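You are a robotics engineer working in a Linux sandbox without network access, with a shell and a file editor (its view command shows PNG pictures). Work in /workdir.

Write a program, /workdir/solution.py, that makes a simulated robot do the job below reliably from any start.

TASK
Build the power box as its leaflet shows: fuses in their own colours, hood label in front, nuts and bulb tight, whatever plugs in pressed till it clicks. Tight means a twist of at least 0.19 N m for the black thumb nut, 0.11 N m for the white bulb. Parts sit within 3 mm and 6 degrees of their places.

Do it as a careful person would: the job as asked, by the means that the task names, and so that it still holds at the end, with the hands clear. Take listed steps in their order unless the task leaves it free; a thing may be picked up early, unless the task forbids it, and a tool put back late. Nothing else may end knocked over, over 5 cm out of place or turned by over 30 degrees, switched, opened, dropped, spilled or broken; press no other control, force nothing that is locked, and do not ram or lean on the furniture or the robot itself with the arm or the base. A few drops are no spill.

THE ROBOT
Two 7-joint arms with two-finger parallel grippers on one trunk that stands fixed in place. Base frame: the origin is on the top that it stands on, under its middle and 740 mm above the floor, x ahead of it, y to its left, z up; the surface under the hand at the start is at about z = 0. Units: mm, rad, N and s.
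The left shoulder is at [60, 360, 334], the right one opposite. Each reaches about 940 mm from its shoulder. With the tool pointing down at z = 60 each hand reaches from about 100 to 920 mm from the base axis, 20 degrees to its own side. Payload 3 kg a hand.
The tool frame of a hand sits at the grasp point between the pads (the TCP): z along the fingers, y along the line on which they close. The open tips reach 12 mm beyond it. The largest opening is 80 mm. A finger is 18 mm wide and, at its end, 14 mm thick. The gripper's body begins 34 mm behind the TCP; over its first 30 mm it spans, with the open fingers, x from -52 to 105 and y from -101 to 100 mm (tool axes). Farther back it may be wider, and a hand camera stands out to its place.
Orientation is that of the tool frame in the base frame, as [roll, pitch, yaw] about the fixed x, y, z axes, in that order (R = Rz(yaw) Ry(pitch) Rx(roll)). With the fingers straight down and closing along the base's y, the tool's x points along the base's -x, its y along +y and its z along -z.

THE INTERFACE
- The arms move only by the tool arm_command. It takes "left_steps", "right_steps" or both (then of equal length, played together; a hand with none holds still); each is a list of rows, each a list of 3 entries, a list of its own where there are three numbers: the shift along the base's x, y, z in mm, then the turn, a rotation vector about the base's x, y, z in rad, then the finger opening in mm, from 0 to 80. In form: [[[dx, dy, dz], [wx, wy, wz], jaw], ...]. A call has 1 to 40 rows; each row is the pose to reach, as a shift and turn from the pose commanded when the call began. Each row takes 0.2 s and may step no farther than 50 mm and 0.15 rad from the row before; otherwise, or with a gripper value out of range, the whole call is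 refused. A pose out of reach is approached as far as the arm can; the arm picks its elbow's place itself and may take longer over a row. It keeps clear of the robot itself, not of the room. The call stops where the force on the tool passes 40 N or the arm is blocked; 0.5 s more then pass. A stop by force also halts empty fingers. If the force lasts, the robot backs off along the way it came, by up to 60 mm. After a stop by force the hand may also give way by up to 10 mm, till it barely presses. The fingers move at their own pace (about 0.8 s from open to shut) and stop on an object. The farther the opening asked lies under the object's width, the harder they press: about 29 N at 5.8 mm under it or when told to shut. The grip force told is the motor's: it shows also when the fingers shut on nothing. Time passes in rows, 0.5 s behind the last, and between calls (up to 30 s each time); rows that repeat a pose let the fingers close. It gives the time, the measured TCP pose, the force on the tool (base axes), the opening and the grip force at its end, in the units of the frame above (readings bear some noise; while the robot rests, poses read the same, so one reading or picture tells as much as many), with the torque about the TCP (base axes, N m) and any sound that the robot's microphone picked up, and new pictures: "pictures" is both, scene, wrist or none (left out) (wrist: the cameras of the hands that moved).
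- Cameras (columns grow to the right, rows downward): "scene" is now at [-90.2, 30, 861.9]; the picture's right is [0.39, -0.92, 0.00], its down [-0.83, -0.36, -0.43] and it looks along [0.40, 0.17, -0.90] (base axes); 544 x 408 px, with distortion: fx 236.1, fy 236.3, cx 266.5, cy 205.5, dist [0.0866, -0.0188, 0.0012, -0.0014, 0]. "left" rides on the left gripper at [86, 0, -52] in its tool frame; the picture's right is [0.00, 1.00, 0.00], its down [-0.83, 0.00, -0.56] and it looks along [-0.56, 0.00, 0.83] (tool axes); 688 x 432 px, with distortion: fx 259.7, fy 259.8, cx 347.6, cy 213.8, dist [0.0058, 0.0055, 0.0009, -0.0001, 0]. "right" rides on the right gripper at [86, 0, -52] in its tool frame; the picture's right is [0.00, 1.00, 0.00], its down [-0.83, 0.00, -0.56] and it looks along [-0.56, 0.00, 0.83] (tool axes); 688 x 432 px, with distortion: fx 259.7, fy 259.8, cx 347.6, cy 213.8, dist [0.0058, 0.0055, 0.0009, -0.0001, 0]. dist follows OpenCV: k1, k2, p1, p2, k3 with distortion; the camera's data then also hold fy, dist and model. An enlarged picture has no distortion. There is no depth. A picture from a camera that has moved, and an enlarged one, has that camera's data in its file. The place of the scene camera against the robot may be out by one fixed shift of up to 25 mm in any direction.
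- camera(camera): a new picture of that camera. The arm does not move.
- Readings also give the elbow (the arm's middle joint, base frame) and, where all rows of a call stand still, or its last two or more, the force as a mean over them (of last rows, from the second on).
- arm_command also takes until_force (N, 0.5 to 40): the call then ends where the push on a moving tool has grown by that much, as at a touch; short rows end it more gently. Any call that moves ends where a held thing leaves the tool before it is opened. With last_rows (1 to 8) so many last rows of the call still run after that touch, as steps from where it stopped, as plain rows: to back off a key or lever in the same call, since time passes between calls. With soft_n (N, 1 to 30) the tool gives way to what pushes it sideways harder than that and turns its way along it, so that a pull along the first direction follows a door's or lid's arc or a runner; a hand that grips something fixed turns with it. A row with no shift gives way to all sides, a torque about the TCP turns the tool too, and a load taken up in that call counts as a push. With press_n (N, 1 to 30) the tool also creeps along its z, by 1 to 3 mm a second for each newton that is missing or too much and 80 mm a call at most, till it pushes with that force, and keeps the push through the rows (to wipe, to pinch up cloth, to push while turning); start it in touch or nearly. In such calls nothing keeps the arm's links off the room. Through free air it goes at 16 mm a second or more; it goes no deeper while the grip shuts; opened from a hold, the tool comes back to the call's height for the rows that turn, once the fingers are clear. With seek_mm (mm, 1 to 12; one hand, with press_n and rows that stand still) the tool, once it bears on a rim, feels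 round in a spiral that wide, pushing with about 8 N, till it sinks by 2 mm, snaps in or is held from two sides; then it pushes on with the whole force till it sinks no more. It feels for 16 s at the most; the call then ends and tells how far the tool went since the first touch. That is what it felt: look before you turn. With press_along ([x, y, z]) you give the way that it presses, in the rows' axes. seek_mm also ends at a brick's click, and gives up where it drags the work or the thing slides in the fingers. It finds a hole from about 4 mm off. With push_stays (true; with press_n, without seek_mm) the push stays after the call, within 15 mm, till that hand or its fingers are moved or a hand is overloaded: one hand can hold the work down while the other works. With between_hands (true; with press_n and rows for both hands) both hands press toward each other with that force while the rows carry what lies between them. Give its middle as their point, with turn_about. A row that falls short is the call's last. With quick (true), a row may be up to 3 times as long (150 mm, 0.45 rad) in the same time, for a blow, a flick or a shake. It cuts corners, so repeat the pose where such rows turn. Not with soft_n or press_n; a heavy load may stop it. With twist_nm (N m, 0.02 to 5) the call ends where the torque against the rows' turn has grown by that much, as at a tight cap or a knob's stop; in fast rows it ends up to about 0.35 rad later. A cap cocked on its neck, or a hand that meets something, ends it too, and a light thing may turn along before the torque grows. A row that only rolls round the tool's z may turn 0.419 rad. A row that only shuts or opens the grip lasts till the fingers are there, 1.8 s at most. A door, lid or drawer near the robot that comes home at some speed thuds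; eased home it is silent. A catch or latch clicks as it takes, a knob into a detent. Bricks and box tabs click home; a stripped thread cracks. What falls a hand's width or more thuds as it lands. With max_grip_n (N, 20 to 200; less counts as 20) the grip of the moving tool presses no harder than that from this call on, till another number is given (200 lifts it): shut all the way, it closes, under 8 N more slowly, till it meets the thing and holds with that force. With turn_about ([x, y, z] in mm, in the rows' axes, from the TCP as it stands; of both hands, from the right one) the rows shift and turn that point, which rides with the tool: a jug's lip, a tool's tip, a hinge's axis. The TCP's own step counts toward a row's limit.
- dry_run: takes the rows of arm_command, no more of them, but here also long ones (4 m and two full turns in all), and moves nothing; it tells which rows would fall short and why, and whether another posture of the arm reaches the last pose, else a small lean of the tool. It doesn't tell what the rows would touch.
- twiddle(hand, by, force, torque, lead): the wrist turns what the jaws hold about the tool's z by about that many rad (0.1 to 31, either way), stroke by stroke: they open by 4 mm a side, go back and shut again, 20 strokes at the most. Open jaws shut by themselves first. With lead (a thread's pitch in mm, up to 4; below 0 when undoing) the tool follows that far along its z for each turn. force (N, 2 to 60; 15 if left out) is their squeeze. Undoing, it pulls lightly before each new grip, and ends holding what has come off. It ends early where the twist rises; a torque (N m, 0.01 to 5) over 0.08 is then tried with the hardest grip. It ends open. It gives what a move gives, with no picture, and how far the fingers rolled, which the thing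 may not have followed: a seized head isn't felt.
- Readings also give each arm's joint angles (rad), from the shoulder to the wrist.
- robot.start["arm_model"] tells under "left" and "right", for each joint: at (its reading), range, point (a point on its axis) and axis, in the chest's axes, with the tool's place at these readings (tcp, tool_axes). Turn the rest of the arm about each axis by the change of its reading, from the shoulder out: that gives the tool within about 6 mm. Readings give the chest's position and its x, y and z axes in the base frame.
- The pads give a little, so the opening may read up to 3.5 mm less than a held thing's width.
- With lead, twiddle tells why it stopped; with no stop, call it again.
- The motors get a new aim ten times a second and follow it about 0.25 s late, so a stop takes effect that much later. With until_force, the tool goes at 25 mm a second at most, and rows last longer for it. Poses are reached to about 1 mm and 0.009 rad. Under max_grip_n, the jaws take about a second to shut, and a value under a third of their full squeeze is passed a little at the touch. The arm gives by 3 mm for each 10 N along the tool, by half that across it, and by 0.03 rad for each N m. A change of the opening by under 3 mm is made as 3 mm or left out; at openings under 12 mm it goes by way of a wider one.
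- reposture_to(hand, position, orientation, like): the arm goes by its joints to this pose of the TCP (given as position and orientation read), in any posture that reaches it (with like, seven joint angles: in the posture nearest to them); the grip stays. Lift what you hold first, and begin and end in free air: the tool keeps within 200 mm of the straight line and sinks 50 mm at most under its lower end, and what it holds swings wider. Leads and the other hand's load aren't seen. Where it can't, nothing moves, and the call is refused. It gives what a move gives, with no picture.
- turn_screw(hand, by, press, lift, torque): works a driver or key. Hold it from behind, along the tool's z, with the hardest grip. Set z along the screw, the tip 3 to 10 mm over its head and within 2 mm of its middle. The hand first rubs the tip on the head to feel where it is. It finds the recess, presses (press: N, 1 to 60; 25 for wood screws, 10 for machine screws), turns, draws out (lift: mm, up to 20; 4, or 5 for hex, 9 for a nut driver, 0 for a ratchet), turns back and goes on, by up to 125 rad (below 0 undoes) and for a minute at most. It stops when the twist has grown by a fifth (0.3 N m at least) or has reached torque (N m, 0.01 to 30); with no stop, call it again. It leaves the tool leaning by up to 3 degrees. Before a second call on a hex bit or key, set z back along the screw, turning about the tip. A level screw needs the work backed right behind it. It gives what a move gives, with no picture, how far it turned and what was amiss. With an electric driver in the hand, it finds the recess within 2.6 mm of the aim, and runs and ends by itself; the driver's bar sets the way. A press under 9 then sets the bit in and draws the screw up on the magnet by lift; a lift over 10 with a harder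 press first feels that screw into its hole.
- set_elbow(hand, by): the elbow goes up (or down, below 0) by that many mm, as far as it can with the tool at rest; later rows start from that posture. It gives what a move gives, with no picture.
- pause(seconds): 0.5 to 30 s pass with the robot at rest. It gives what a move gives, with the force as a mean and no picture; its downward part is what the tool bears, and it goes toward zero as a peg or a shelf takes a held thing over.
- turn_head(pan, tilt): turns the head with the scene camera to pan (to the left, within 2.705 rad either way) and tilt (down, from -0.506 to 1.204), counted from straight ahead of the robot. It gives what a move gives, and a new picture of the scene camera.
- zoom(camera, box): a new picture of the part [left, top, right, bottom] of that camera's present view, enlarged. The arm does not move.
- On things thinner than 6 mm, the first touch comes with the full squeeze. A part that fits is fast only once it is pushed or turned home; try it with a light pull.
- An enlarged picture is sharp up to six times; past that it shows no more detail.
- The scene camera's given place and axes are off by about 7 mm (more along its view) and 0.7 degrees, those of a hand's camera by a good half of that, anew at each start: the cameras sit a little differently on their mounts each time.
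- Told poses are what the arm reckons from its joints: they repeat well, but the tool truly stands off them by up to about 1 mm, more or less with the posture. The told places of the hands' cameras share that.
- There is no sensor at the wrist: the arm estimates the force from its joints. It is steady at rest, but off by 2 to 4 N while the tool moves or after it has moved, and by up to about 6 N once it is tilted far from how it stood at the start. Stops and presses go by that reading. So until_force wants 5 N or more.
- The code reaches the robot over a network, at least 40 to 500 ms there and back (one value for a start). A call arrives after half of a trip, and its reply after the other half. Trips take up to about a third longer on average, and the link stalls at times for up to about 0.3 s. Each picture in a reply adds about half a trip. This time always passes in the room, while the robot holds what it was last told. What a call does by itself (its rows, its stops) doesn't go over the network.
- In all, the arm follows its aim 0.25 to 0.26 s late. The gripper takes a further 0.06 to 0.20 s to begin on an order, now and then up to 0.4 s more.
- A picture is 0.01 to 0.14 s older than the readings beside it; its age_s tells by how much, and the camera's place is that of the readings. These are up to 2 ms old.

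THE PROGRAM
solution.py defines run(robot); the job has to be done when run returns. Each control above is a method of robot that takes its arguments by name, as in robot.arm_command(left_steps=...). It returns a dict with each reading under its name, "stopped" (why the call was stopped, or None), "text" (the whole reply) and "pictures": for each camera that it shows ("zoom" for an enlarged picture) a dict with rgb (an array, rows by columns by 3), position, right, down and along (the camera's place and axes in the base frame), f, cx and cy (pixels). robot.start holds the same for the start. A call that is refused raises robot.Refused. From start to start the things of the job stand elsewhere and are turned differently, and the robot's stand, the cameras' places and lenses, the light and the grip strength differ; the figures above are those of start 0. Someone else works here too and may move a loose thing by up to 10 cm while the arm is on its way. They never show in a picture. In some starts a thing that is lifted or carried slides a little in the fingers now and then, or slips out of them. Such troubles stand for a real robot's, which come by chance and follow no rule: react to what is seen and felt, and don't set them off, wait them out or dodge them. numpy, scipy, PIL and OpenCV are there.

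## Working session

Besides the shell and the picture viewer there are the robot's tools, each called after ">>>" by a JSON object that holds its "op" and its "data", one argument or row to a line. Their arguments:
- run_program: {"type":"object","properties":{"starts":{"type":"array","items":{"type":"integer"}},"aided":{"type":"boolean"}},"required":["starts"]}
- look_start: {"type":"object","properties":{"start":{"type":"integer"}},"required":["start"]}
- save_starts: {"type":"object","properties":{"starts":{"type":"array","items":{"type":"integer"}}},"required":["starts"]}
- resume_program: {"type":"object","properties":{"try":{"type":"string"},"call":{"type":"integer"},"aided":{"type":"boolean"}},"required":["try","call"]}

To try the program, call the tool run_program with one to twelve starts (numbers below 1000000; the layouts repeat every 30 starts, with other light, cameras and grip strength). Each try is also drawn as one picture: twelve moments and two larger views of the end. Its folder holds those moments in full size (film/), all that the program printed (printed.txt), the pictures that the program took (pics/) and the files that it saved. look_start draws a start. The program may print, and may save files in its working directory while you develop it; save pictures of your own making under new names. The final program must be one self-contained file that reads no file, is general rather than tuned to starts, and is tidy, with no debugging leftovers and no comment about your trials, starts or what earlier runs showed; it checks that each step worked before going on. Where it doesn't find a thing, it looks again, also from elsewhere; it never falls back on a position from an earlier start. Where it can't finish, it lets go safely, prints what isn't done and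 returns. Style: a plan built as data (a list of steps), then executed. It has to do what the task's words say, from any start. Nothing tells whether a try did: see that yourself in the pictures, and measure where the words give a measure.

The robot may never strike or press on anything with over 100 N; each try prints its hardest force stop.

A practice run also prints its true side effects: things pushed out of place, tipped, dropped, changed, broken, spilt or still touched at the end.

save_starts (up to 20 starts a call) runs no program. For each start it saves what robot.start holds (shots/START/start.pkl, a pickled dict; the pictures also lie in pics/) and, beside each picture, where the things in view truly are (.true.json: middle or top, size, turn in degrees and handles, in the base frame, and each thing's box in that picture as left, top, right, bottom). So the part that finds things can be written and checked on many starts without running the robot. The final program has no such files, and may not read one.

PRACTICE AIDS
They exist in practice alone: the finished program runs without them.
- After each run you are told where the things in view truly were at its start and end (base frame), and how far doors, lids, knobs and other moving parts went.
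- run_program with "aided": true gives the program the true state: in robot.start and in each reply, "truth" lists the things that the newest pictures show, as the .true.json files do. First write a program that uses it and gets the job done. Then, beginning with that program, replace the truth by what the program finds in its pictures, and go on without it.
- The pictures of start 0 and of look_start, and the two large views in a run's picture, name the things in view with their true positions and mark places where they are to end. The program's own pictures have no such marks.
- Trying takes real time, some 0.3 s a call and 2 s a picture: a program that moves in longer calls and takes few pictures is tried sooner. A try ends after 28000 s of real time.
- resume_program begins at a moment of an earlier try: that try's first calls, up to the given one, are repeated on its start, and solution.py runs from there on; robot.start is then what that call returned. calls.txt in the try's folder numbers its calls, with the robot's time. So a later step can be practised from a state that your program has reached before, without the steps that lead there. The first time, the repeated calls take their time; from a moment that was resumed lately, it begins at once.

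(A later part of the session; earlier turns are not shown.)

>>> {"op": "run_program", "data": {
  "starts": [320,321,322,323,324,325,326,327,328,329]
}}

```text
start 320: the program ran to its end; ended at 1358 s after 752 calls; force stops 0; side effects: none; picture: runs/068_start320/film.png
truly, at the start (base frame, mm): power box chassis middle [258.0, 131.0, 51.0], turned -77.0 degrees; large blue cell middle [161.0, -142.0, 34.0], turned 136.0 degrees; large blue cell middle [344.0, -189.0, 34.0], turned -87.0 degrees; large blue cell middle [97.0, 46.0, 34.0], turned 79.0 degrees; large blue cell middle [328.0, -64.0, 34.0], turned -88.0 degrees; large blue cell middle [544.0, -187.0, 34.0], turned 22.0 degrees; large blue cell middle [272.0, -175.0, 34.0], turned -74.0 degrees; contact plate middle [427.0, 239.0, 9.0], turned -94.0 degrees; red fuse middle [445.0, -20.0, 25.0], turned -90.0 degrees; blue fuse middle [445.0, -80.0, 25.0], turned -90.0 degrees; yellow relay middle [516.0, 28.0, 20.0], turned 106.0 degrees; charger board middle [445.0, -189.0, 34.0], turned -90.0 degrees; black thumb nut middle [399.0, 74.0, 8.0], turned -107.0 degrees; black thumb nut middle [443.0, 70.0, 8.0], turned 0.0 degrees; orange hood middle [314.0, 535.0, 68.0], turned 52.0 degrees; red isolator plug middle [462.0, -306.0, 21.0], turned -105.0 degrees
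truly, at the end (base frame, mm): power box chassis middle [257.0, 130.0, 51.0], turned -77.0 degrees; large blue cell middle [274.0, 175.0, 48.0], turned 116.0 degrees; contact plate middle [248.0, 170.0, 91.0], turned -77.0 degrees; red fuse middle [234.0, 45.0, 35.0], turned -77.0 degrees; blue fuse middle [316.0, 63.0, 35.0], turned -77.0 degrees; yellow relay middle [275.0, 55.0, 38.0], turned -77.0 degrees; black thumb nut middle [265.0, 99.0, 95.0], turned -15.0 degrees; orange hood middle [257.0, 130.0, 82.0], turned -77.0 degrees; red isolator plug middle [278.0, 41.0, 142.0], turned -3.0 degrees; white bulb middle [236.0, 220.0, 155.0], turned -94.0 degrees
done: cell 1 into its well
done: cell 2 into its well
done: cell 3 into its well
done: cell 4 into its well
done: cell 5 into its well
done: cell 6 into its well
done: red fuse into the red holder
done: blue fuse into the blue holder
relay into its socket: the relay is turned otherwise than was thought
done: relay into its socket
done: charger board into its slot
done: contact plate over the studs
done: thumb nut 1 onto its stud
done: thumb nut 2 onto its stud
hood on, label in front: the hood slipped out of the fingers
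done: hood on, label in front
done: plug into MAIN
done: bulb into LAMP

start 321: the program ran to its end; ended at 2888 s after 1652 calls; force stops 2, the hardest at 44 N; side effects: none; picture: runs/068_start321/film.png
truly, at the start (base frame, mm): power box chassis middle [218.0, 111.0, 51.0], turned 176.0 degrees; large blue cell middle [237.0, -209.0, 34.0], turned -71.0 degrees; large blue cell middle [558.0, -294.0, 34.0], turned -50.0 degrees; large blue cell middle [539.0, -357.0, 34.0], turned -30.0 degrees; large blue cell middle [308.0, -87.0, 34.0], turned -39.0 degrees; large blue cell middle [240.0, -50.0, 34.0], turned -10.0 degrees; large blue cell middle [310.0, -248.0, 34.0], turned 2.0 degrees; contact plate middle [460.0, 205.0, 9.0], turned -73.0 degrees; red fuse middle [333.0, -200.0, 5.0], turned -12.0 degrees; blue fuse middle [434.0, -197.0, 25.0], turned -92.0 degrees; yellow relay middle [188.0, -98.0, 20.0], turned -83.0 degrees; charger board middle [430.0, -305.0, 34.0], turned -92.0 degrees; black thumb nut middle [481.0, -10.0, 8.0], turned -99.0 degrees; black thumb nut middle [428.0, 60.0, 8.0], turned -102.0 degrees; orange hood middle [364.0, 477.0, 68.0], turned -60.0 degrees; red isolator plug middle [407.0, -457.0, 21.0], turned 58.0 degrees
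truly, at the end (base frame, mm): power box chassis middle [218.0, 111.0, 51.0], turned 176.0 degrees; large blue cell middle [259.0, 134.0, 48.0], turned -79.0 degrees; large blue cell middle [256.0, 82.0, 48.0], turned -141.0 degrees; contact plate middle [257.0, 108.0, 91.0], turned -4.0 degrees; black thumb nut middle [186.0, 113.0, 95.0], turned -74.0 degrees; orange hood middle [218.0, 111.0, 82.0], turned 176.0 degrees; red isolator plug middle [126.0, 117.0, 142.0], turned -78.0 degrees; white bulb middle [440.0, -16.0, 27.0], turned -64.0 degrees; power box leaflet middle [640.0, 39.0, 133.0], turned -91.0 degrees; wooden fuse holder middle [432.0, -247.0, 10.0], turned -92.0 degrees; wooden bulb holder middle [295.0, -370.0, 11.0], turned -66.0 degrees
ise than was thought
relay into its socket: the relay is turned otherwise than was thought
relay into its socket: the relay is turned otherwise than was thought
done: relay into its socket
done: charger board into its slot
contact plate over the studs: the contact plate isn't where it was
done: contact plate over the studs
done: thumb nut 1 onto its stud
done: thumb nut 2 onto its stud
hood on, label in front: the hood slipped out of the fingers
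done: hood on, label in front
plug into MAIN: the plug lies otherwise than was thought
plug into MAIN: the plug lies otherwise than was thought
done: plug into MAIN
bulb into LAMP: the bulb lies otherwise than was thought
bulb into LAMP: the bulb lies otherwise than was thought
bulb into LAMP: the bulb lies otherwise than was thought
bulb into LAMP: the bulb lies otherwise than was thought
bulb into LAMP: the bulb isn't where it was
bulb into LAMP: the bulb doesn't show as it should
bulb into LAMP: the bulb lies otherwise than was thought
bulb into LAMP: the bulb isn't where it was
bulb into LAMP: the bulb is nowhere to be seen
bulb into LAMP: the bulb isn't where it was
bulb into LAMP: there is too little room at the bulb
bulb into LAMP: the bulb isn't where it was
bulb into LAMP: the bulb is nowhere to be seen
bulb into LAMP: the bulb isn't where it was
bulb into LAMP: the bulb isn't where it was
bulb into LAMP: the bulb is nowhere to be seen
bulb into LAMP: the bulb doesn't show as it should
bulb into LAMP: the bulb isn't where it was
bulb into LAMP: the bulb isn't where it was
bulb into LAMP: the bulb is nowhere to be seen
bulb into LAMP: the bulb lies otherwise than was thought
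bulb into LAMP: the bulb isn't where it was
bulb into LAMP: the bulb lies otherwise than was thought
bulb into LAMP: the bulb lies otherwise than was thought
bulb into LAMP: the bulb isn't where it was
bulb into LAMP: the bulb is nowhere to be seen
bulb into LAMP: the bulb lies otherwise than was thought
bulb into LAMP: the fingers met something
bulb into LAMP: the fingers didn't get hold of the bulb
bulb into LAMP: the bulb lies otherwise than was thought
bulb into LAMP: the bulb lies otherwise than was thought
bulb into LAMP: the bulb doesn't show as it should
bulb into LAMP: the bulb lies otherwise than was thought
bulb into LAMP: the bulb lies otherwise than was thought
bulb into LAMP: the bulb had shifted in the fingers
bulb into LAMP: the bulb isn't where it was
bulb into LAMP: the bulb isn't where it was
NOT DONE: bulb into LAMP

start 322: the program ran to its end; ended at 1589 s after 1111 calls; force stops 0; side effects: none; picture: runs/068_start322/film.png
truly, at the start (base frame, mm): power box chassis middle [261.0, 180.0, 51.0], turned -100.0 degrees; large blue cell middle [622.0, -210.0, 34.0], turned -10.0 degrees; large blue cell middle [173.0, -104.0, 34.0], turned -24.0 degrees; large blue cell middle [179.0, -44.0, 34.0], turned 152.0 degrees; large blue cell middle [266.0, -86.0, 34.0], turned -30.0 degrees; large blue cell middle [327.0, -18.0, 34.0], turned 168.0 degrees; large blue cell middle [358.0, -127.0, 34.0], turned -146.0 degrees; contact plate middle [442.0, 233.0, 9.0], turned -113.0 degrees; red fuse middle [445.0, -70.0, 25.0], turned -90.0 degrees; blue fuse middle [445.0, -130.0, 25.0], turned -90.0 degrees; yellow relay middle [268.0, -228.0, 20.0], turned 75.0 degrees; charger board middle [445.0, -239.0, 34.0],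 turned -90.0 degrees; black thumb nut middle [410.0, 95.0, 8.0], turned 173.0 degrees; black thumb nut middle [495.0, 68.0, 8.0], turned -56.0 degrees; orange hood middle [286.0, 520.0, 68.0], turned 137.0 degrees; red isolator plug middle [553.0, -227.0, 21.0], turned -172.0 degrees
truly, at the end (base frame, mm): power box chassis middle [260.0, 180.0, 51.0], turned -100.0 degrees; large blue cell middle [236.0, 184.0, 48.0], turned 46.0 degrees; contact plate middle [268.0, 219.0, 91.0], turned -100.0 degrees; red fuse middle [206.0, 110.0, 35.0], turned -100.0 degrees; blue fuse middle [289.0, 96.0, 35.0], turned 80.0 degrees; black thumb nut middle [279.0, 290.0, 95.0], turned 155.0 degrees; black thumb nut middle [255.0, 148.0, 95.0], turned -43.0 degrees; orange hood middle [260.0, 180.0, 82.0], turned -100.0 degrees; red isolator plug middle [245.0, 89.0, 142.0], turned -163.0 degrees; white bulb middle [169.0, 319.0, 19.0], turned -35.0 degrees; power box leaflet middle [628.0, 171.0, 133.0], turned -90.0 degrees
done: cell 1 into its well
done: cell 2 into its well
done: cell 3 into its well
done: cell 4 into its well
cell 5 into its well: the cell slipped out of the fingers
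done: cell 5 into its well
done: cell 6 into its well
done: red fuse into the red holder
done: blue fuse into the blue holder
done: relay into its socket
done: charger board into its slot
done: contact plate over the studs
done: thumb nut 1 onto its stud
done: thumb nut 2 onto its stud
done: hood on, label in front
done: plug into MAIN
bulb into LAMP: the bulb lies otherwise than was thought
bulb into LAMP: the bulb is out of reach
bulb into LAMP: the bulb is out of reach
bulb into LAMP: the bulb is out of reach
bulb into LAMP: the bulb is out of reach
bulb into LAMP: the bulb is out of reach
bulb into LAMP: the bulb is out of reach
bulb into LAMP: the bulb is out of reach
bulb into LAMP: the bulb is out of reach
bulb into LAMP: the bulb is out of reach
bulb into LAMP: the bulb is out of reach
bulb into LAMP: the bulb is out of reach
bulb into LAMP: the bulb is out of reach
bulb into LAMP: the bulb is out of reach
bulb into LAMP: the bulb is out of reach
bulb into LAMP: the bulb is out of reach
bulb into LAMP: the bulb is out of reach
bulb into LAMP: the bulb is out of reach
bulb into LAMP: the bulb is out of reach
bulb into LAMP: the bulb is out of reach
bulb into LAMP: the bulb is out of reach
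bulb into LAMP: the bulb is out of reach
bulb into LAMP: the bulb is out of reach
bulb into LAMP: the bulb is out of reach
bulb into LAMP: the bulb is out of reach
bulb into LAMP: the bulb is out of reach
bulb into LAMP: the bulb is out of reach
bulb into LAMP: the bulb is out of reach
bulb into LAMP: the bulb is out of reach
bulb into LAMP: the bulb is out of reach
bulb into LAMP: the bulb is out of reach
bulb into LAMP: the bulb is out of reach
bulb into LAMP: the bulb is out of reach
bulb into LAMP: the bulb is out of reach
bulb into LAMP: the bulb is out of reach
bulb into LAMP: the bulb is out of reach
NOT DONE: bulb into LAMP

start 323: the program ran to its end; ended at 1352 s after 935 calls; force stops 1, the hardest at 59 N; side effects: bb fuse blue is still touched; bb card does not stay where it was left; picture: runs/068_start323/film.png
truly, at the start (base frame, mm): power box chassis middle [290.0, 148.0, 51.0], turned -94.0 degrees; large blue cell middle [269.0, -367.0, 34.0], turned 175.0 degrees; large blue cell middle [377.0, -47.0, 34.0], turned -63.0 degrees; large blue cell middle [352.0, -339.0, 34.0], turned -116.0 degrees; large blue cell middle [151.0, -246.0, 34.0], turned 133.0 degrees; large blue cell middle [175.0, -67.0, 34.0], turned 56.0 degrees; large blue cell middle [492.0, -336.0, 34.0], turned 168.0 degrees; contact plate middle [478.0, 266.0, 9.0], turned -97.0 degrees; red fuse middle [447.0, 53.0, 15.0], turned 42.0 degrees; blue fuse middle [460.0, -162.0, 26.0], turned 177.0 degrees; yellow relay middle [156.0, -177.0, 20.0], turned -18.0 degrees; charger board middle [477.0, -199.0, 34.0], turned -93.0 degrees; black thumb nut middle [414.0, 135.0, 8.0], turned -114.0 degrees; black thumb nut middle [412.0, 74.0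, 8.0], turned 72.0 degrees; orange hood middle [291.0, 569.0, 68.0], turned -62.0 degrees; red isolator plug middle [475.0, -250.0, 27.0], turned -93.0 degrees
truly, at the end (base frame, mm): power box chassis middle [253.0, 170.0, 51.0], turned -101.0 degrees; large blue cell middle [227.0, 175.0, 48.0], turned 81.0 degrees; large blue cell middle [243.0, 254.0, 48.0], turned -67.0 degrees; large blue cell middle [286.0, 204.0, 48.0], turned -98.0 degrees; large blue cell middle [278.0, 164.0, 48.0], turned 135.0 degrees; large blue cell middle [234.0, 214.0, 48.0], turned -129.0 degrees; large blue cell middle [294.0, 244.0, 48.0], turned 174.0 degrees; contact plate middle [477.0, 266.0, 9.0], turned -97.0 degrees; red fuse middle [197.0, 101.0, 35.0], turned -101.0 degrees; blue fuse middle [464.0, -350.0, 70.0], turned 90.0 degrees; yellow relay middle [156.0, -177.0, 20.0], turned -18.0 degrees; charger board middle [430.0, -379.0, 61.0], turned -176.0 degrees; black thumb nut middle [408.0, 134.0, 8.0], turned -115.0 degrees; black thumb nut middle [411.0, 75.0, 8.0], turned 66.0 degrees; orange hood middle [291.0, 569.0, 68.0], turned -62.0 degrees; red isolator plug middle [220.0, 11.0, 12.0], turned -142.0 degrees
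e it was
blue fuse into the blue holder: something is in the way of the blue fuse
blue fuse into the blue holder: something is in the way of the blue fuse
blue fuse into the blue holder: something is in the way of the blue fuse
blue fuse into the blue holder: the rack isn't where it was
blue fuse into the blue holder: the bulb isn't where it was
blue fuse into the blue holder: the chassis isn't where it was
blue fuse into the blue holder: the rack isn't where it was
blue fuse into the blue holder: the contact plate isn't where it was
blue fuse into the blue holder: the rack isn't where it was
blue fuse into the blue holder: something is in the way of the blue fuse
blue fuse into the blue holder: the chassis isn't where it was
blue fuse into the blue holder: the rack isn't where it was
blue fuse into the blue holder: the contact plate isn't where it was
blue fuse into the blue holder: the rack isn't where it was
blue fuse into the blue holder: something is in the way of the blue fuse
blue fuse into the blue holder: something is in the way of the blue fuse
blue fuse into the blue holder: something is in the way of the blue fuse
blue fuse into the blue holder: something is in the way of the blue fuse
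blue fuse into the blue holder: the blue fuse slipped out of the fingers
blue fuse into the blue holder: the blue fuse slipped out of the fingers
blue fuse into the blue holder: the blue fuse lies otherwise than was thought
blue fuse into the blue holder: the blue fuse lies otherwise than was thought
blue fuse into the blue holder: the blue fuse lies otherwise than was thought
blue fuse into the blue holder: something is in the way of the blue fuse
blue fuse into the blue holder: something is in the way of the blue fuse
blue fuse into the blue holder: something is in the way of the blue fuse
blue fuse into the blue holder: something is in the way of the blue fuse
blue fuse into the blue holder: something is in the way of the blue fuse
blue fuse into the blue holder: something is in the way of the blue fuse
letting go: something is in the way of the blue fuse
letting go: something is in the way of the blue fuse
letting go: something is in the way of the blue fuse
NOT DONE: blue fuse into the blue holder
NOT DONE: relay into its socket
NOT DONE: charger board into its slot
NOT DONE: contact plate over the studs
NOT DONE: thumb nut 1 onto its stud
NOT DONE: thumb nut 2 onto its stud
NOT DONE: hood on, label in front
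NOT DONE: plug into MAIN
NOT DONE: bulb into LAMP

start 324: the program ran to its end; ended at 1057 s after 767 calls; force stops 0; side effects: none; picture: runs/068_start324/film.png
truly, at the start (base frame, mm): power box chassis middle [279.0, 163.0, 51.0], turned -103.0 degrees; large blue cell middle [298.0, -180.0, 34.0], turned 51.0 degrees; large blue cell middle [193.0, -132.0, 34.0], turned 156.0 degrees; large blue cell middle [101.0, -15.0, 34.0], turned -95.0 degrees; large blue cell middle [269.0, -49.0, 34.0], turned -162.0 degrees; large blue cell middle [334.0, -396.0, 34.0], turned 45.0 degrees; large blue cell middle [323.0, -52.0, 34.0], turned 85.0 degrees; contact plate middle [460.0, 264.0, 9.0], turned -88.0 degrees; red fuse middle [469.0, -7.0, 25.0], turned -95.0 degrees; blue fuse middle [465.0, -67.0, 25.0], turned -95.0 degrees; yellow relay middle [496.0, 80.0, 20.0], turned 2.0 degrees; charger board middle [456.0, -175.0, 34.0], turned -95.0 degrees; black thumb nut middle [489.0, 128.0, 8.0], turned -72.0 degrees; black thumb nut middle [427.0, 81.0, 8.0], turned -91.0 degrees; orange hood middle [425.0, 560.0, 68.0], turned -126.0 degrees; red isolator plug middle [440.0, -296.0, 13.0], turned 175.0 degrees
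truly, at the end (base frame, mm): power box chassis middle [278.0, 163.0, 51.0], turned -103.0 degrees; contact plate middle [287.0, 201.0, 91.0], turned -103.0 degrees; red fuse middle [220.0, 96.0, 35.0], turned -103.0 degrees; blue fuse middle [302.0, 78.0, 35.0], turned -103.0 degrees; yellow relay middle [261.0, 87.0, 38.0], turned -103.0 degrees; black thumb nut middle [271.0, 132.0, 95.0], turned -75.0 degrees; black thumb nut middle [303.0, 272.0, 95.0], turned -117.0 degrees; orange hood middle [278.0, 163.0, 82.0], turned -103.0 degrees; red isolator plug middle [258.0, 73.0, 142.0], turned 138.0 degrees; white bulb middle [299.0, 253.0, 155.0], turned -50.0 degrees; power box leaflet middle [644.0, 135.0, 133.0], turned -85.0 degrees
done: cell 1 into its well
done: cell 2 into its well
cell 3 into its well: the cell isn't where it was
done: cell 3 into its well
done: cell 4 into its well
done: cell 5 into its well
done: cell 6 into its well
done: red fuse into the red holder
done: blue fuse into the blue holder
done: relay into its socket
done: charger board into its slot
contact plate over the studs: the contact plate isn't where it was
contact plate over the studs: there is too little room at the contact plate
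done: contact plate over the studs
done: thumb nut 1 onto its stud
done: thumb nut 2 onto its stud
done: hood on, label in front
done: plug into MAIN
done: bulb into LAMP

start 325: the program ran to its end; ended at 1476 s after 853 calls; force stops 1, the hardest at 40 N; side effects: none; picture: runs/068_start325/film.png
truly, at the start (base frame, mm): power box chassis middle [298.0, -39.0, 51.0], turned -90.0 degrees; large blue cell middle [176.0, 35.0, 34.0], turned -36.0 degrees; large blue cell middle [664.0, -313.0, 34.0], turned 177.0 degrees; large blue cell middle [411.0, -583.0, 34.0], turned 106.0 degrees; large blue cell middle [320.0, -595.0, 34.0], turned 109.0 degrees; large blue cell middle [317.0, -346.0, 34.0], turned -111.0 degrees; contact plate middle [441.0, 51.0, 9.0], turned -84.0 degrees; red fuse middle [462.0, -205.0, 25.0], turned -90.0 degrees; blue fuse middle [462.0, -265.0, 25.0], turned -90.0 degrees; yellow relay middle [579.0, -473.0, 20.0], turned 87.0 degrees; charger board middle [461.0, -374.0, 34.0], turned -90.0 degrees; black thumb nut middle [464.0, -73.0, 8.0], turned -117.0 degrees; black thumb nut middle [411.0, -99.0, 8.0], turned 34.0 degrees; orange hood middle [345.0, 331.0, 68.0], turned -96.0 degrees; red isolator plug middle [461.0, -425.0, 27.0], turned -90.0 degrees; white bulb middle [394.0, -509.0, 33.0], turned -144.0 degrees
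truly, at the end (base frame, mm): power box chassis middle [298.0, -39.0, 51.0], turned -90.0 degrees; large blue cell middle [272.0, 0.0, 48.0], turned -81.0 degrees; contact plate middle [299.0, 1.0, 91.0], turned -90.0 degrees; red fuse middle [256.0, -118.0, 35.0], turned -90.0 degrees; blue fuse middle [340.0, -117.0, 35.0], turned 90.0 degrees; yellow relay middle [298.0, -117.0, 38.0], turned -90.0 degrees; charger board middle [298.0, -158.0, 43.0], turned 90.0 degrees; black thumb nut middle [298.0, -71.0, 95.0], turned -179.0 degrees; orange hood middle [298.0, -39.0, 82.0], turned -90.0 degrees; red isolator plug middle [298.0, -131.0, 142.0], turned -113.0 degrees; white bulb middle [299.0, 53.0, 155.0], turned -19.0 degrees; power box leaflet middle [626.0, 59.0, 133.0], turned -96.0 degrees
done: cell 1 into its well
done: cell 2 into its well
done: cell 3 into its well
cell 4 into its well: the cell slipped out of the fingers
done: cell 4 into its well
done: cell 5 into its well
done: cell 6 into its well
done: red fuse into the red holder
done: blue fuse into the blue holder
relay into its socket: the relay is turned otherwise than was thought
done: relay into its socket
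charger board into its slot: the charger board isn't where it was
done: charger board into its slot
contact plate over the studs: there is too little room at the contact plate
done: contact plate over the studs
done: thumb nut 1 onto its stud
done: thumb nut 2 onto its stud
done: hood on, label in front
done: plug into MAIN
done: bulb into LAMP

start 326: the program ran to its end; ended at 1651 s after 965 calls; force stops 0; side effects: none; picture: runs/068_start326/film.png
truly, at the start (base frame, mm): power box chassis middle [227.0, 138.0, 51.0], turned 62.0 degrees; large blue cell middle [187.0, -141.0, 34.0], turned 83.0 degrees; large blue cell middle [329.0, -382.0, 34.0], turned -120.0 degrees; large blue cell middle [198.0, -217.0, 34.0], turned -146.0 degrees; large blue cell middle [610.0, -100.0, 34.0], turned 54.0 degrees; large blue cell middle [238.0, -83.0, 34.0], turned -82.0 degrees; large blue cell middle [258.0, -344.0, 34.0], turned -72.0 degrees; contact plate middle [467.0, 381.0, 9.0], turned 71.0 degrees; red fuse middle [454.0, -21.0, 25.0], turned -90.0 degrees; blue fuse middle [454.0, -81.0, 25.0], turned -90.0 degrees; yellow relay middle [407.0, 209.0, 20.0], turned 37.0 degrees; charger board middle [454.0, -190.0, 34.0], turned -90.0 degrees; black thumb nut middle [456.0, 147.0, 8.0], turned 85.0 degrees; black thumb nut middle [393.0, 111.0, 8.0], turned -71.0 degrees; orange hood middle [277.0, 479.0, 68.0], turned -80.0 degrees; red isolator plug middle [531.0, -312.0, 21.0], turned 138.0 degrees
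truly, at the end (base frame, mm): power box chassis middle [227.0, 138.0, 51.0], turned 62.0 degrees; large blue cell middle [168.0, 79.0, 48.0], turned 125.0 degrees; contact plate middle [209.0, 103.0, 91.0], turned 62.0 degrees; red fuse middle [301.0, 187.0, 36.0], turned -118.0 degrees; blue fuse middle [227.0, 227.0, 36.0], turned 62.0 degrees; yellow relay middle [263.0, 207.0, 38.0], turned 62.0 degrees; charger board middle [283.0, 243.0, 43.0], turned -118.0 degrees; black thumb nut middle [242.0, 166.0, 95.0], turned 74.0 degrees; orange hood middle [227.0, 138.0, 82.0], turned 62.0 degrees; red isolator plug middle [270.0, 220.0, 142.0], turned 133.0 degrees; white bulb middle [185.0, 57.0, 155.0], turned -36.0 degrees; wooden bulb holder middle [272.0, -202.0, 11.0], turned -83.0 degrees; wooden fuse holder middle [454.0, -131.0, 10.0], turned -90.0 degrees
done: cell 1 into its well
done: cell 2 into its well
done: cell 3 into its well
cell 4 into its well: the cell slipped out of the fingers
done: cell 4 into its well
done: cell 5 into its well
cell 6 into its well: the arm didn't get where it was sent
done: cell 6 into its well
done: red fuse into the red holder
done: blue fuse into the blue holder
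done: relay into its socket
done: charger board into its slot
done: contact plate over the studs
thumb nut 1 onto its stud: the thumb nut doesn't sit as it should
done: thumb nut 1 onto its stud
done: thumb nut 2 onto its stud
done: hood on, label in front
plug into MAIN: the plug slipped out of the fingers
done: plug into MAIN
done: bulb into LAMP

start 327: the program ran to its end; ended at 1195 s after 777 calls; force stops 0; side effects: none; picture: runs/068_start327/film.png
truly, at the start (base frame, mm): power box chassis middle [264.0, 253.0, 51.0], turned -87.0 degrees; large blue cell middle [105.0, -116.0, 34.0], turned -120.0 degrees; large blue cell middle [89.0, 183.0, 34.0], turned -90.0 degrees; large blue cell middle [245.0, -148.0, 34.0], turned -80.0 degrees; large blue cell middle [192.0, -63.0, 34.0], turned -16.0 degrees; large blue cell middle [520.0, -106.0, 34.0], turned -70.0 degrees; large blue cell middle [540.0, -195.0, 34.0], turned -117.0 degrees; contact plate middle [414.0, 343.0, 9.0], turned -97.0 degrees; red fuse middle [395.0, 30.0, 25.0], turned -90.0 degrees; blue fuse middle [395.0, -30.0, 25.0], turned -90.0 degrees; yellow relay middle [41.0, 94.0, 20.0], turned -53.0 degrees; charger board middle [395.0, -139.0, 34.0], turned -90.0 degrees; black thumb nut middle [440.0, 130.0, 8.0], turned -131.0 degrees; black thumb nut middle [327.0, 30.0, 8.0], turned -119.0 degrees; orange hood middle [269.0, 594.0, 68.0], turned 92.0 degrees; red isolator plug middle [468.0, -192.0, 21.0], turned -170.0 degrees
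truly, at the end (base frame, mm): power box chassis middle [264.0, 253.0, 51.0], turned -87.0 degrees; large blue cell middle [287.0, 334.0, 48.0], turned -21.0 degrees; large blue cell middle [237.0, 291.0, 48.0], turned -52.0 degrees; contact plate middle [263.0, 292.0, 91.0], turned -87.0 degrees; red fuse middle [226.0, 173.0, 35.0], turned -87.0 degrees; blue fuse middle [310.0, 177.0, 36.0], turned -87.0 degrees; charger board middle [271.0, 134.0, 43.0], turned -87.0 degrees; black thumb nut middle [259.0, 364.0, 95.0], turned 30.0 degrees; orange hood middle [264.0, 253.0, 82.0], turned -87.0 degrees; red isolator plug middle [269.0, 161.0, 142.0], turned -83.0 degrees; white bulb middle [260.0, 344.0, 155.0], turned -57.0 degrees; power box leaflet middle [598.0, 184.0, 133.0], turned -90.0 degrees
done: cell 1 into its well
done: cell 2 into its well
done: cell 3 into its well
done: cell 4 into its well
done: cell 5 into its well
done: cell 6 into its well
done: red fuse into the red holder
done: blue fuse into the blue holder
done: relay into its socket
done: charger board into its slot
done: contact plate over the studs
done: thumb nut 1 onto its stud
done: thumb nut 2 onto its stud
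done: hood on, label in front
done: plug into MAIN
done: bulb into LAMP

start 328: the program ran to its end; ended at 1621 s after 1002 calls; force stops 0; side effects: none; picture: runs/068_start328/film.png
truly, at the start (base frame, mm): power box chassis middle [214.0, 103.0, 51.0], turned 3.0 degrees; large blue cell middle [245.0, 257.0, 34.0], turned -17.0 degrees; large blue cell middle [375.0, -160.0, 34.0], turned 5.0 degrees; large blue cell middle [347.0, -68.0, 34.0], turned 4.0 degrees; large blue cell middle [128.0, -43.0, 34.0], turned -134.0 degrees; large blue cell middle [223.0, -37.0, 34.0], turned -96.0 degrees; large blue cell middle [178.0, -150.0, 34.0], turned 148.0 degrees; contact plate middle [468.0, 338.0, 9.0], turned -85.0 degrees; red fuse middle [445.0, 80.0, 25.0], turned -90.0 degrees; blue fuse middle [445.0, 20.0, 25.0], turned -90.0 degrees; yellow relay middle [540.0, -125.0, 20.0], turned 75.0 degrees; charger board middle [445.0, -89.0, 34.0], turned -90.0 degrees; black thumb nut middle [336.0, 222.0, 8.0], turned -84.0 degrees; black thumb nut middle [406.0, 197.0, 8.0], turned -115.0 degrees; orange hood middle [256.0, 490.0, 68.0], turned -100.0 degrees; red isolator plug middle [494.0, -201.0, 21.0], turned 116.0 degrees
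truly, at the end (base frame, mm): power box chassis middle [214.0, 102.0, 51.0], turned 3.0 degrees; contact plate middle [174.0, 100.0, 91.0], turned 3.0 degrees; red fuse middle [294.0, 64.0, 35.0], turned 3.0 degrees; blue fuse middle [290.0, 148.0, 35.0], turned 3.0 degrees; yellow relay middle [291.0, 106.0, 38.0], turned 3.0 degrees; charger board middle [332.0, 108.0, 43.0], turned 3.0 degrees; orange hood middle [214.0, 102.0, 82.0], turned 3.0 degrees; white bulb middle [122.0, 98.0, 155.0], turned 13.0 degrees; wooden bulb holder middle [305.0, -170.0, 11.0], turned -90.0 degrees; wooden fuse holder middle [445.0, -30.0, 10.0], turned -90.0 degrees
done: cell 1 into its well
cell 2 into its well: the cell slipped out of the fingers
done: cell 2 into its well
done: cell 3 into its well
done: cell 4 into its well
cell 5 into its well: the cell slipped out of the fingers
done: cell 5 into its well
cell 6 into its well: the robot finds no way there
cell 6 into its well: there is no clear way
cell 6 into its well: the robot finds no way there
done: cell 6 into its well
done: red fuse into the red holder
done: blue fuse into the blue holder
done: relay into its socket
done: charger board into its slot
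done: contact plate over the studs
done: thumb nut 1 onto its stud
done: thumb nut 2 onto its stud
hood on, label in front: the arm didn't get where it was sent
done: hood on, label in front
done: plug into MAIN
done: bulb into LAMP

start 329: the program ran to its end; ended at 1294 s after 799 calls; force stops 0; side effects: none; picture: runs/068_start329/film.png
truly, at the start (base frame, mm): power box chassis middle [309.0, 243.0, 51.0], turned -90.0 degrees; large blue cell middle [173.0, 78.0, 34.0], turned -117.0 degrees; large blue cell middle [590.0, -56.0, 34.0], turned 10.0 degrees; large blue cell middle [88.0, -8.0, 34.0], turned 79.0 degrees; large blue cell middle [559.0, 16.0, 34.0], turned -40.0 degrees; large blue cell middle [594.0, -140.0, 34.0], turned 55.0 degrees; large blue cell middle [502.0, -229.0, 34.0], turned 113.0 degrees; contact plate middle [451.0, 390.0, 9.0], turned -92.0 degrees; red fuse middle [443.0, 84.0, 25.0], turned -89.0 degrees; blue fuse middle [444.0, 24.0, 25.0], turned -89.0 degrees; yellow relay middle [483.0, 270.0, 20.0], turned -122.0 degrees; charger board middle [445.0, -85.0, 34.0], turned -89.0 degrees; black thumb nut middle [417.0, 240.0, 8.0], turned -83.0 degrees; black thumb nut middle [496.0, 215.0, 8.0], turned -81.0 degrees; orange hood middle [471.0, 648.0, 68.0], turned -153.0 degrees; red isolator plug middle [446.0, -136.0, 27.0], turned -89.0 degrees
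truly, at the end (base frame, mm): power box chassis middle [309.0, 243.0, 51.0], turned -90.0 degrees; large blue cell middle [283.0, 283.0, 48.0], turned 79.0 degrees; large blue cell middle [335.0, 323.0, 48.0], turned -82.0 degrees; large blue cell middle [336.0, 282.0, 48.0], turned 130.0 degrees; contact plate middle [310.0, 283.0, 91.0], turned -90.0 degrees; yellow relay middle [309.0, 165.0, 38.0], turned -90.0 degrees; black thumb nut middle [309.0, 211.0, 95.0], turned 9.0 degrees; orange hood middle [309.0, 243.0, 82.0], turned -90.0 degrees; red isolator plug middle [309.0, 151.0, 142.0], turned -33.0 degrees; white bulb middle [310.0, 335.0, 155.0], turned 102.0 degrees; power box leaflet middle [638.0, 273.0, 133.0], turned -93.0 degrees
done: cell 1 into its well
done: cell 2 into its well
done: cell 3 into its well
done: cell 4 into its well
done: cell 5 into its well
done: cell 6 into its well
done: red fuse into the red holder
done: blue fuse into the blue holder
done: relay into its socket
done: charger board into its slot
contact plate over the studs: the contact plate slipped out of the fingers
done: contact plate over the studs
done: thumb nut 1 onto its stud
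done: thumb nut 2 onto its stud
hood on, label in front: the hood slipped out of the fingers
done: hood on, label in front
done: plug into MAIN
done: bulb into LAMP
```

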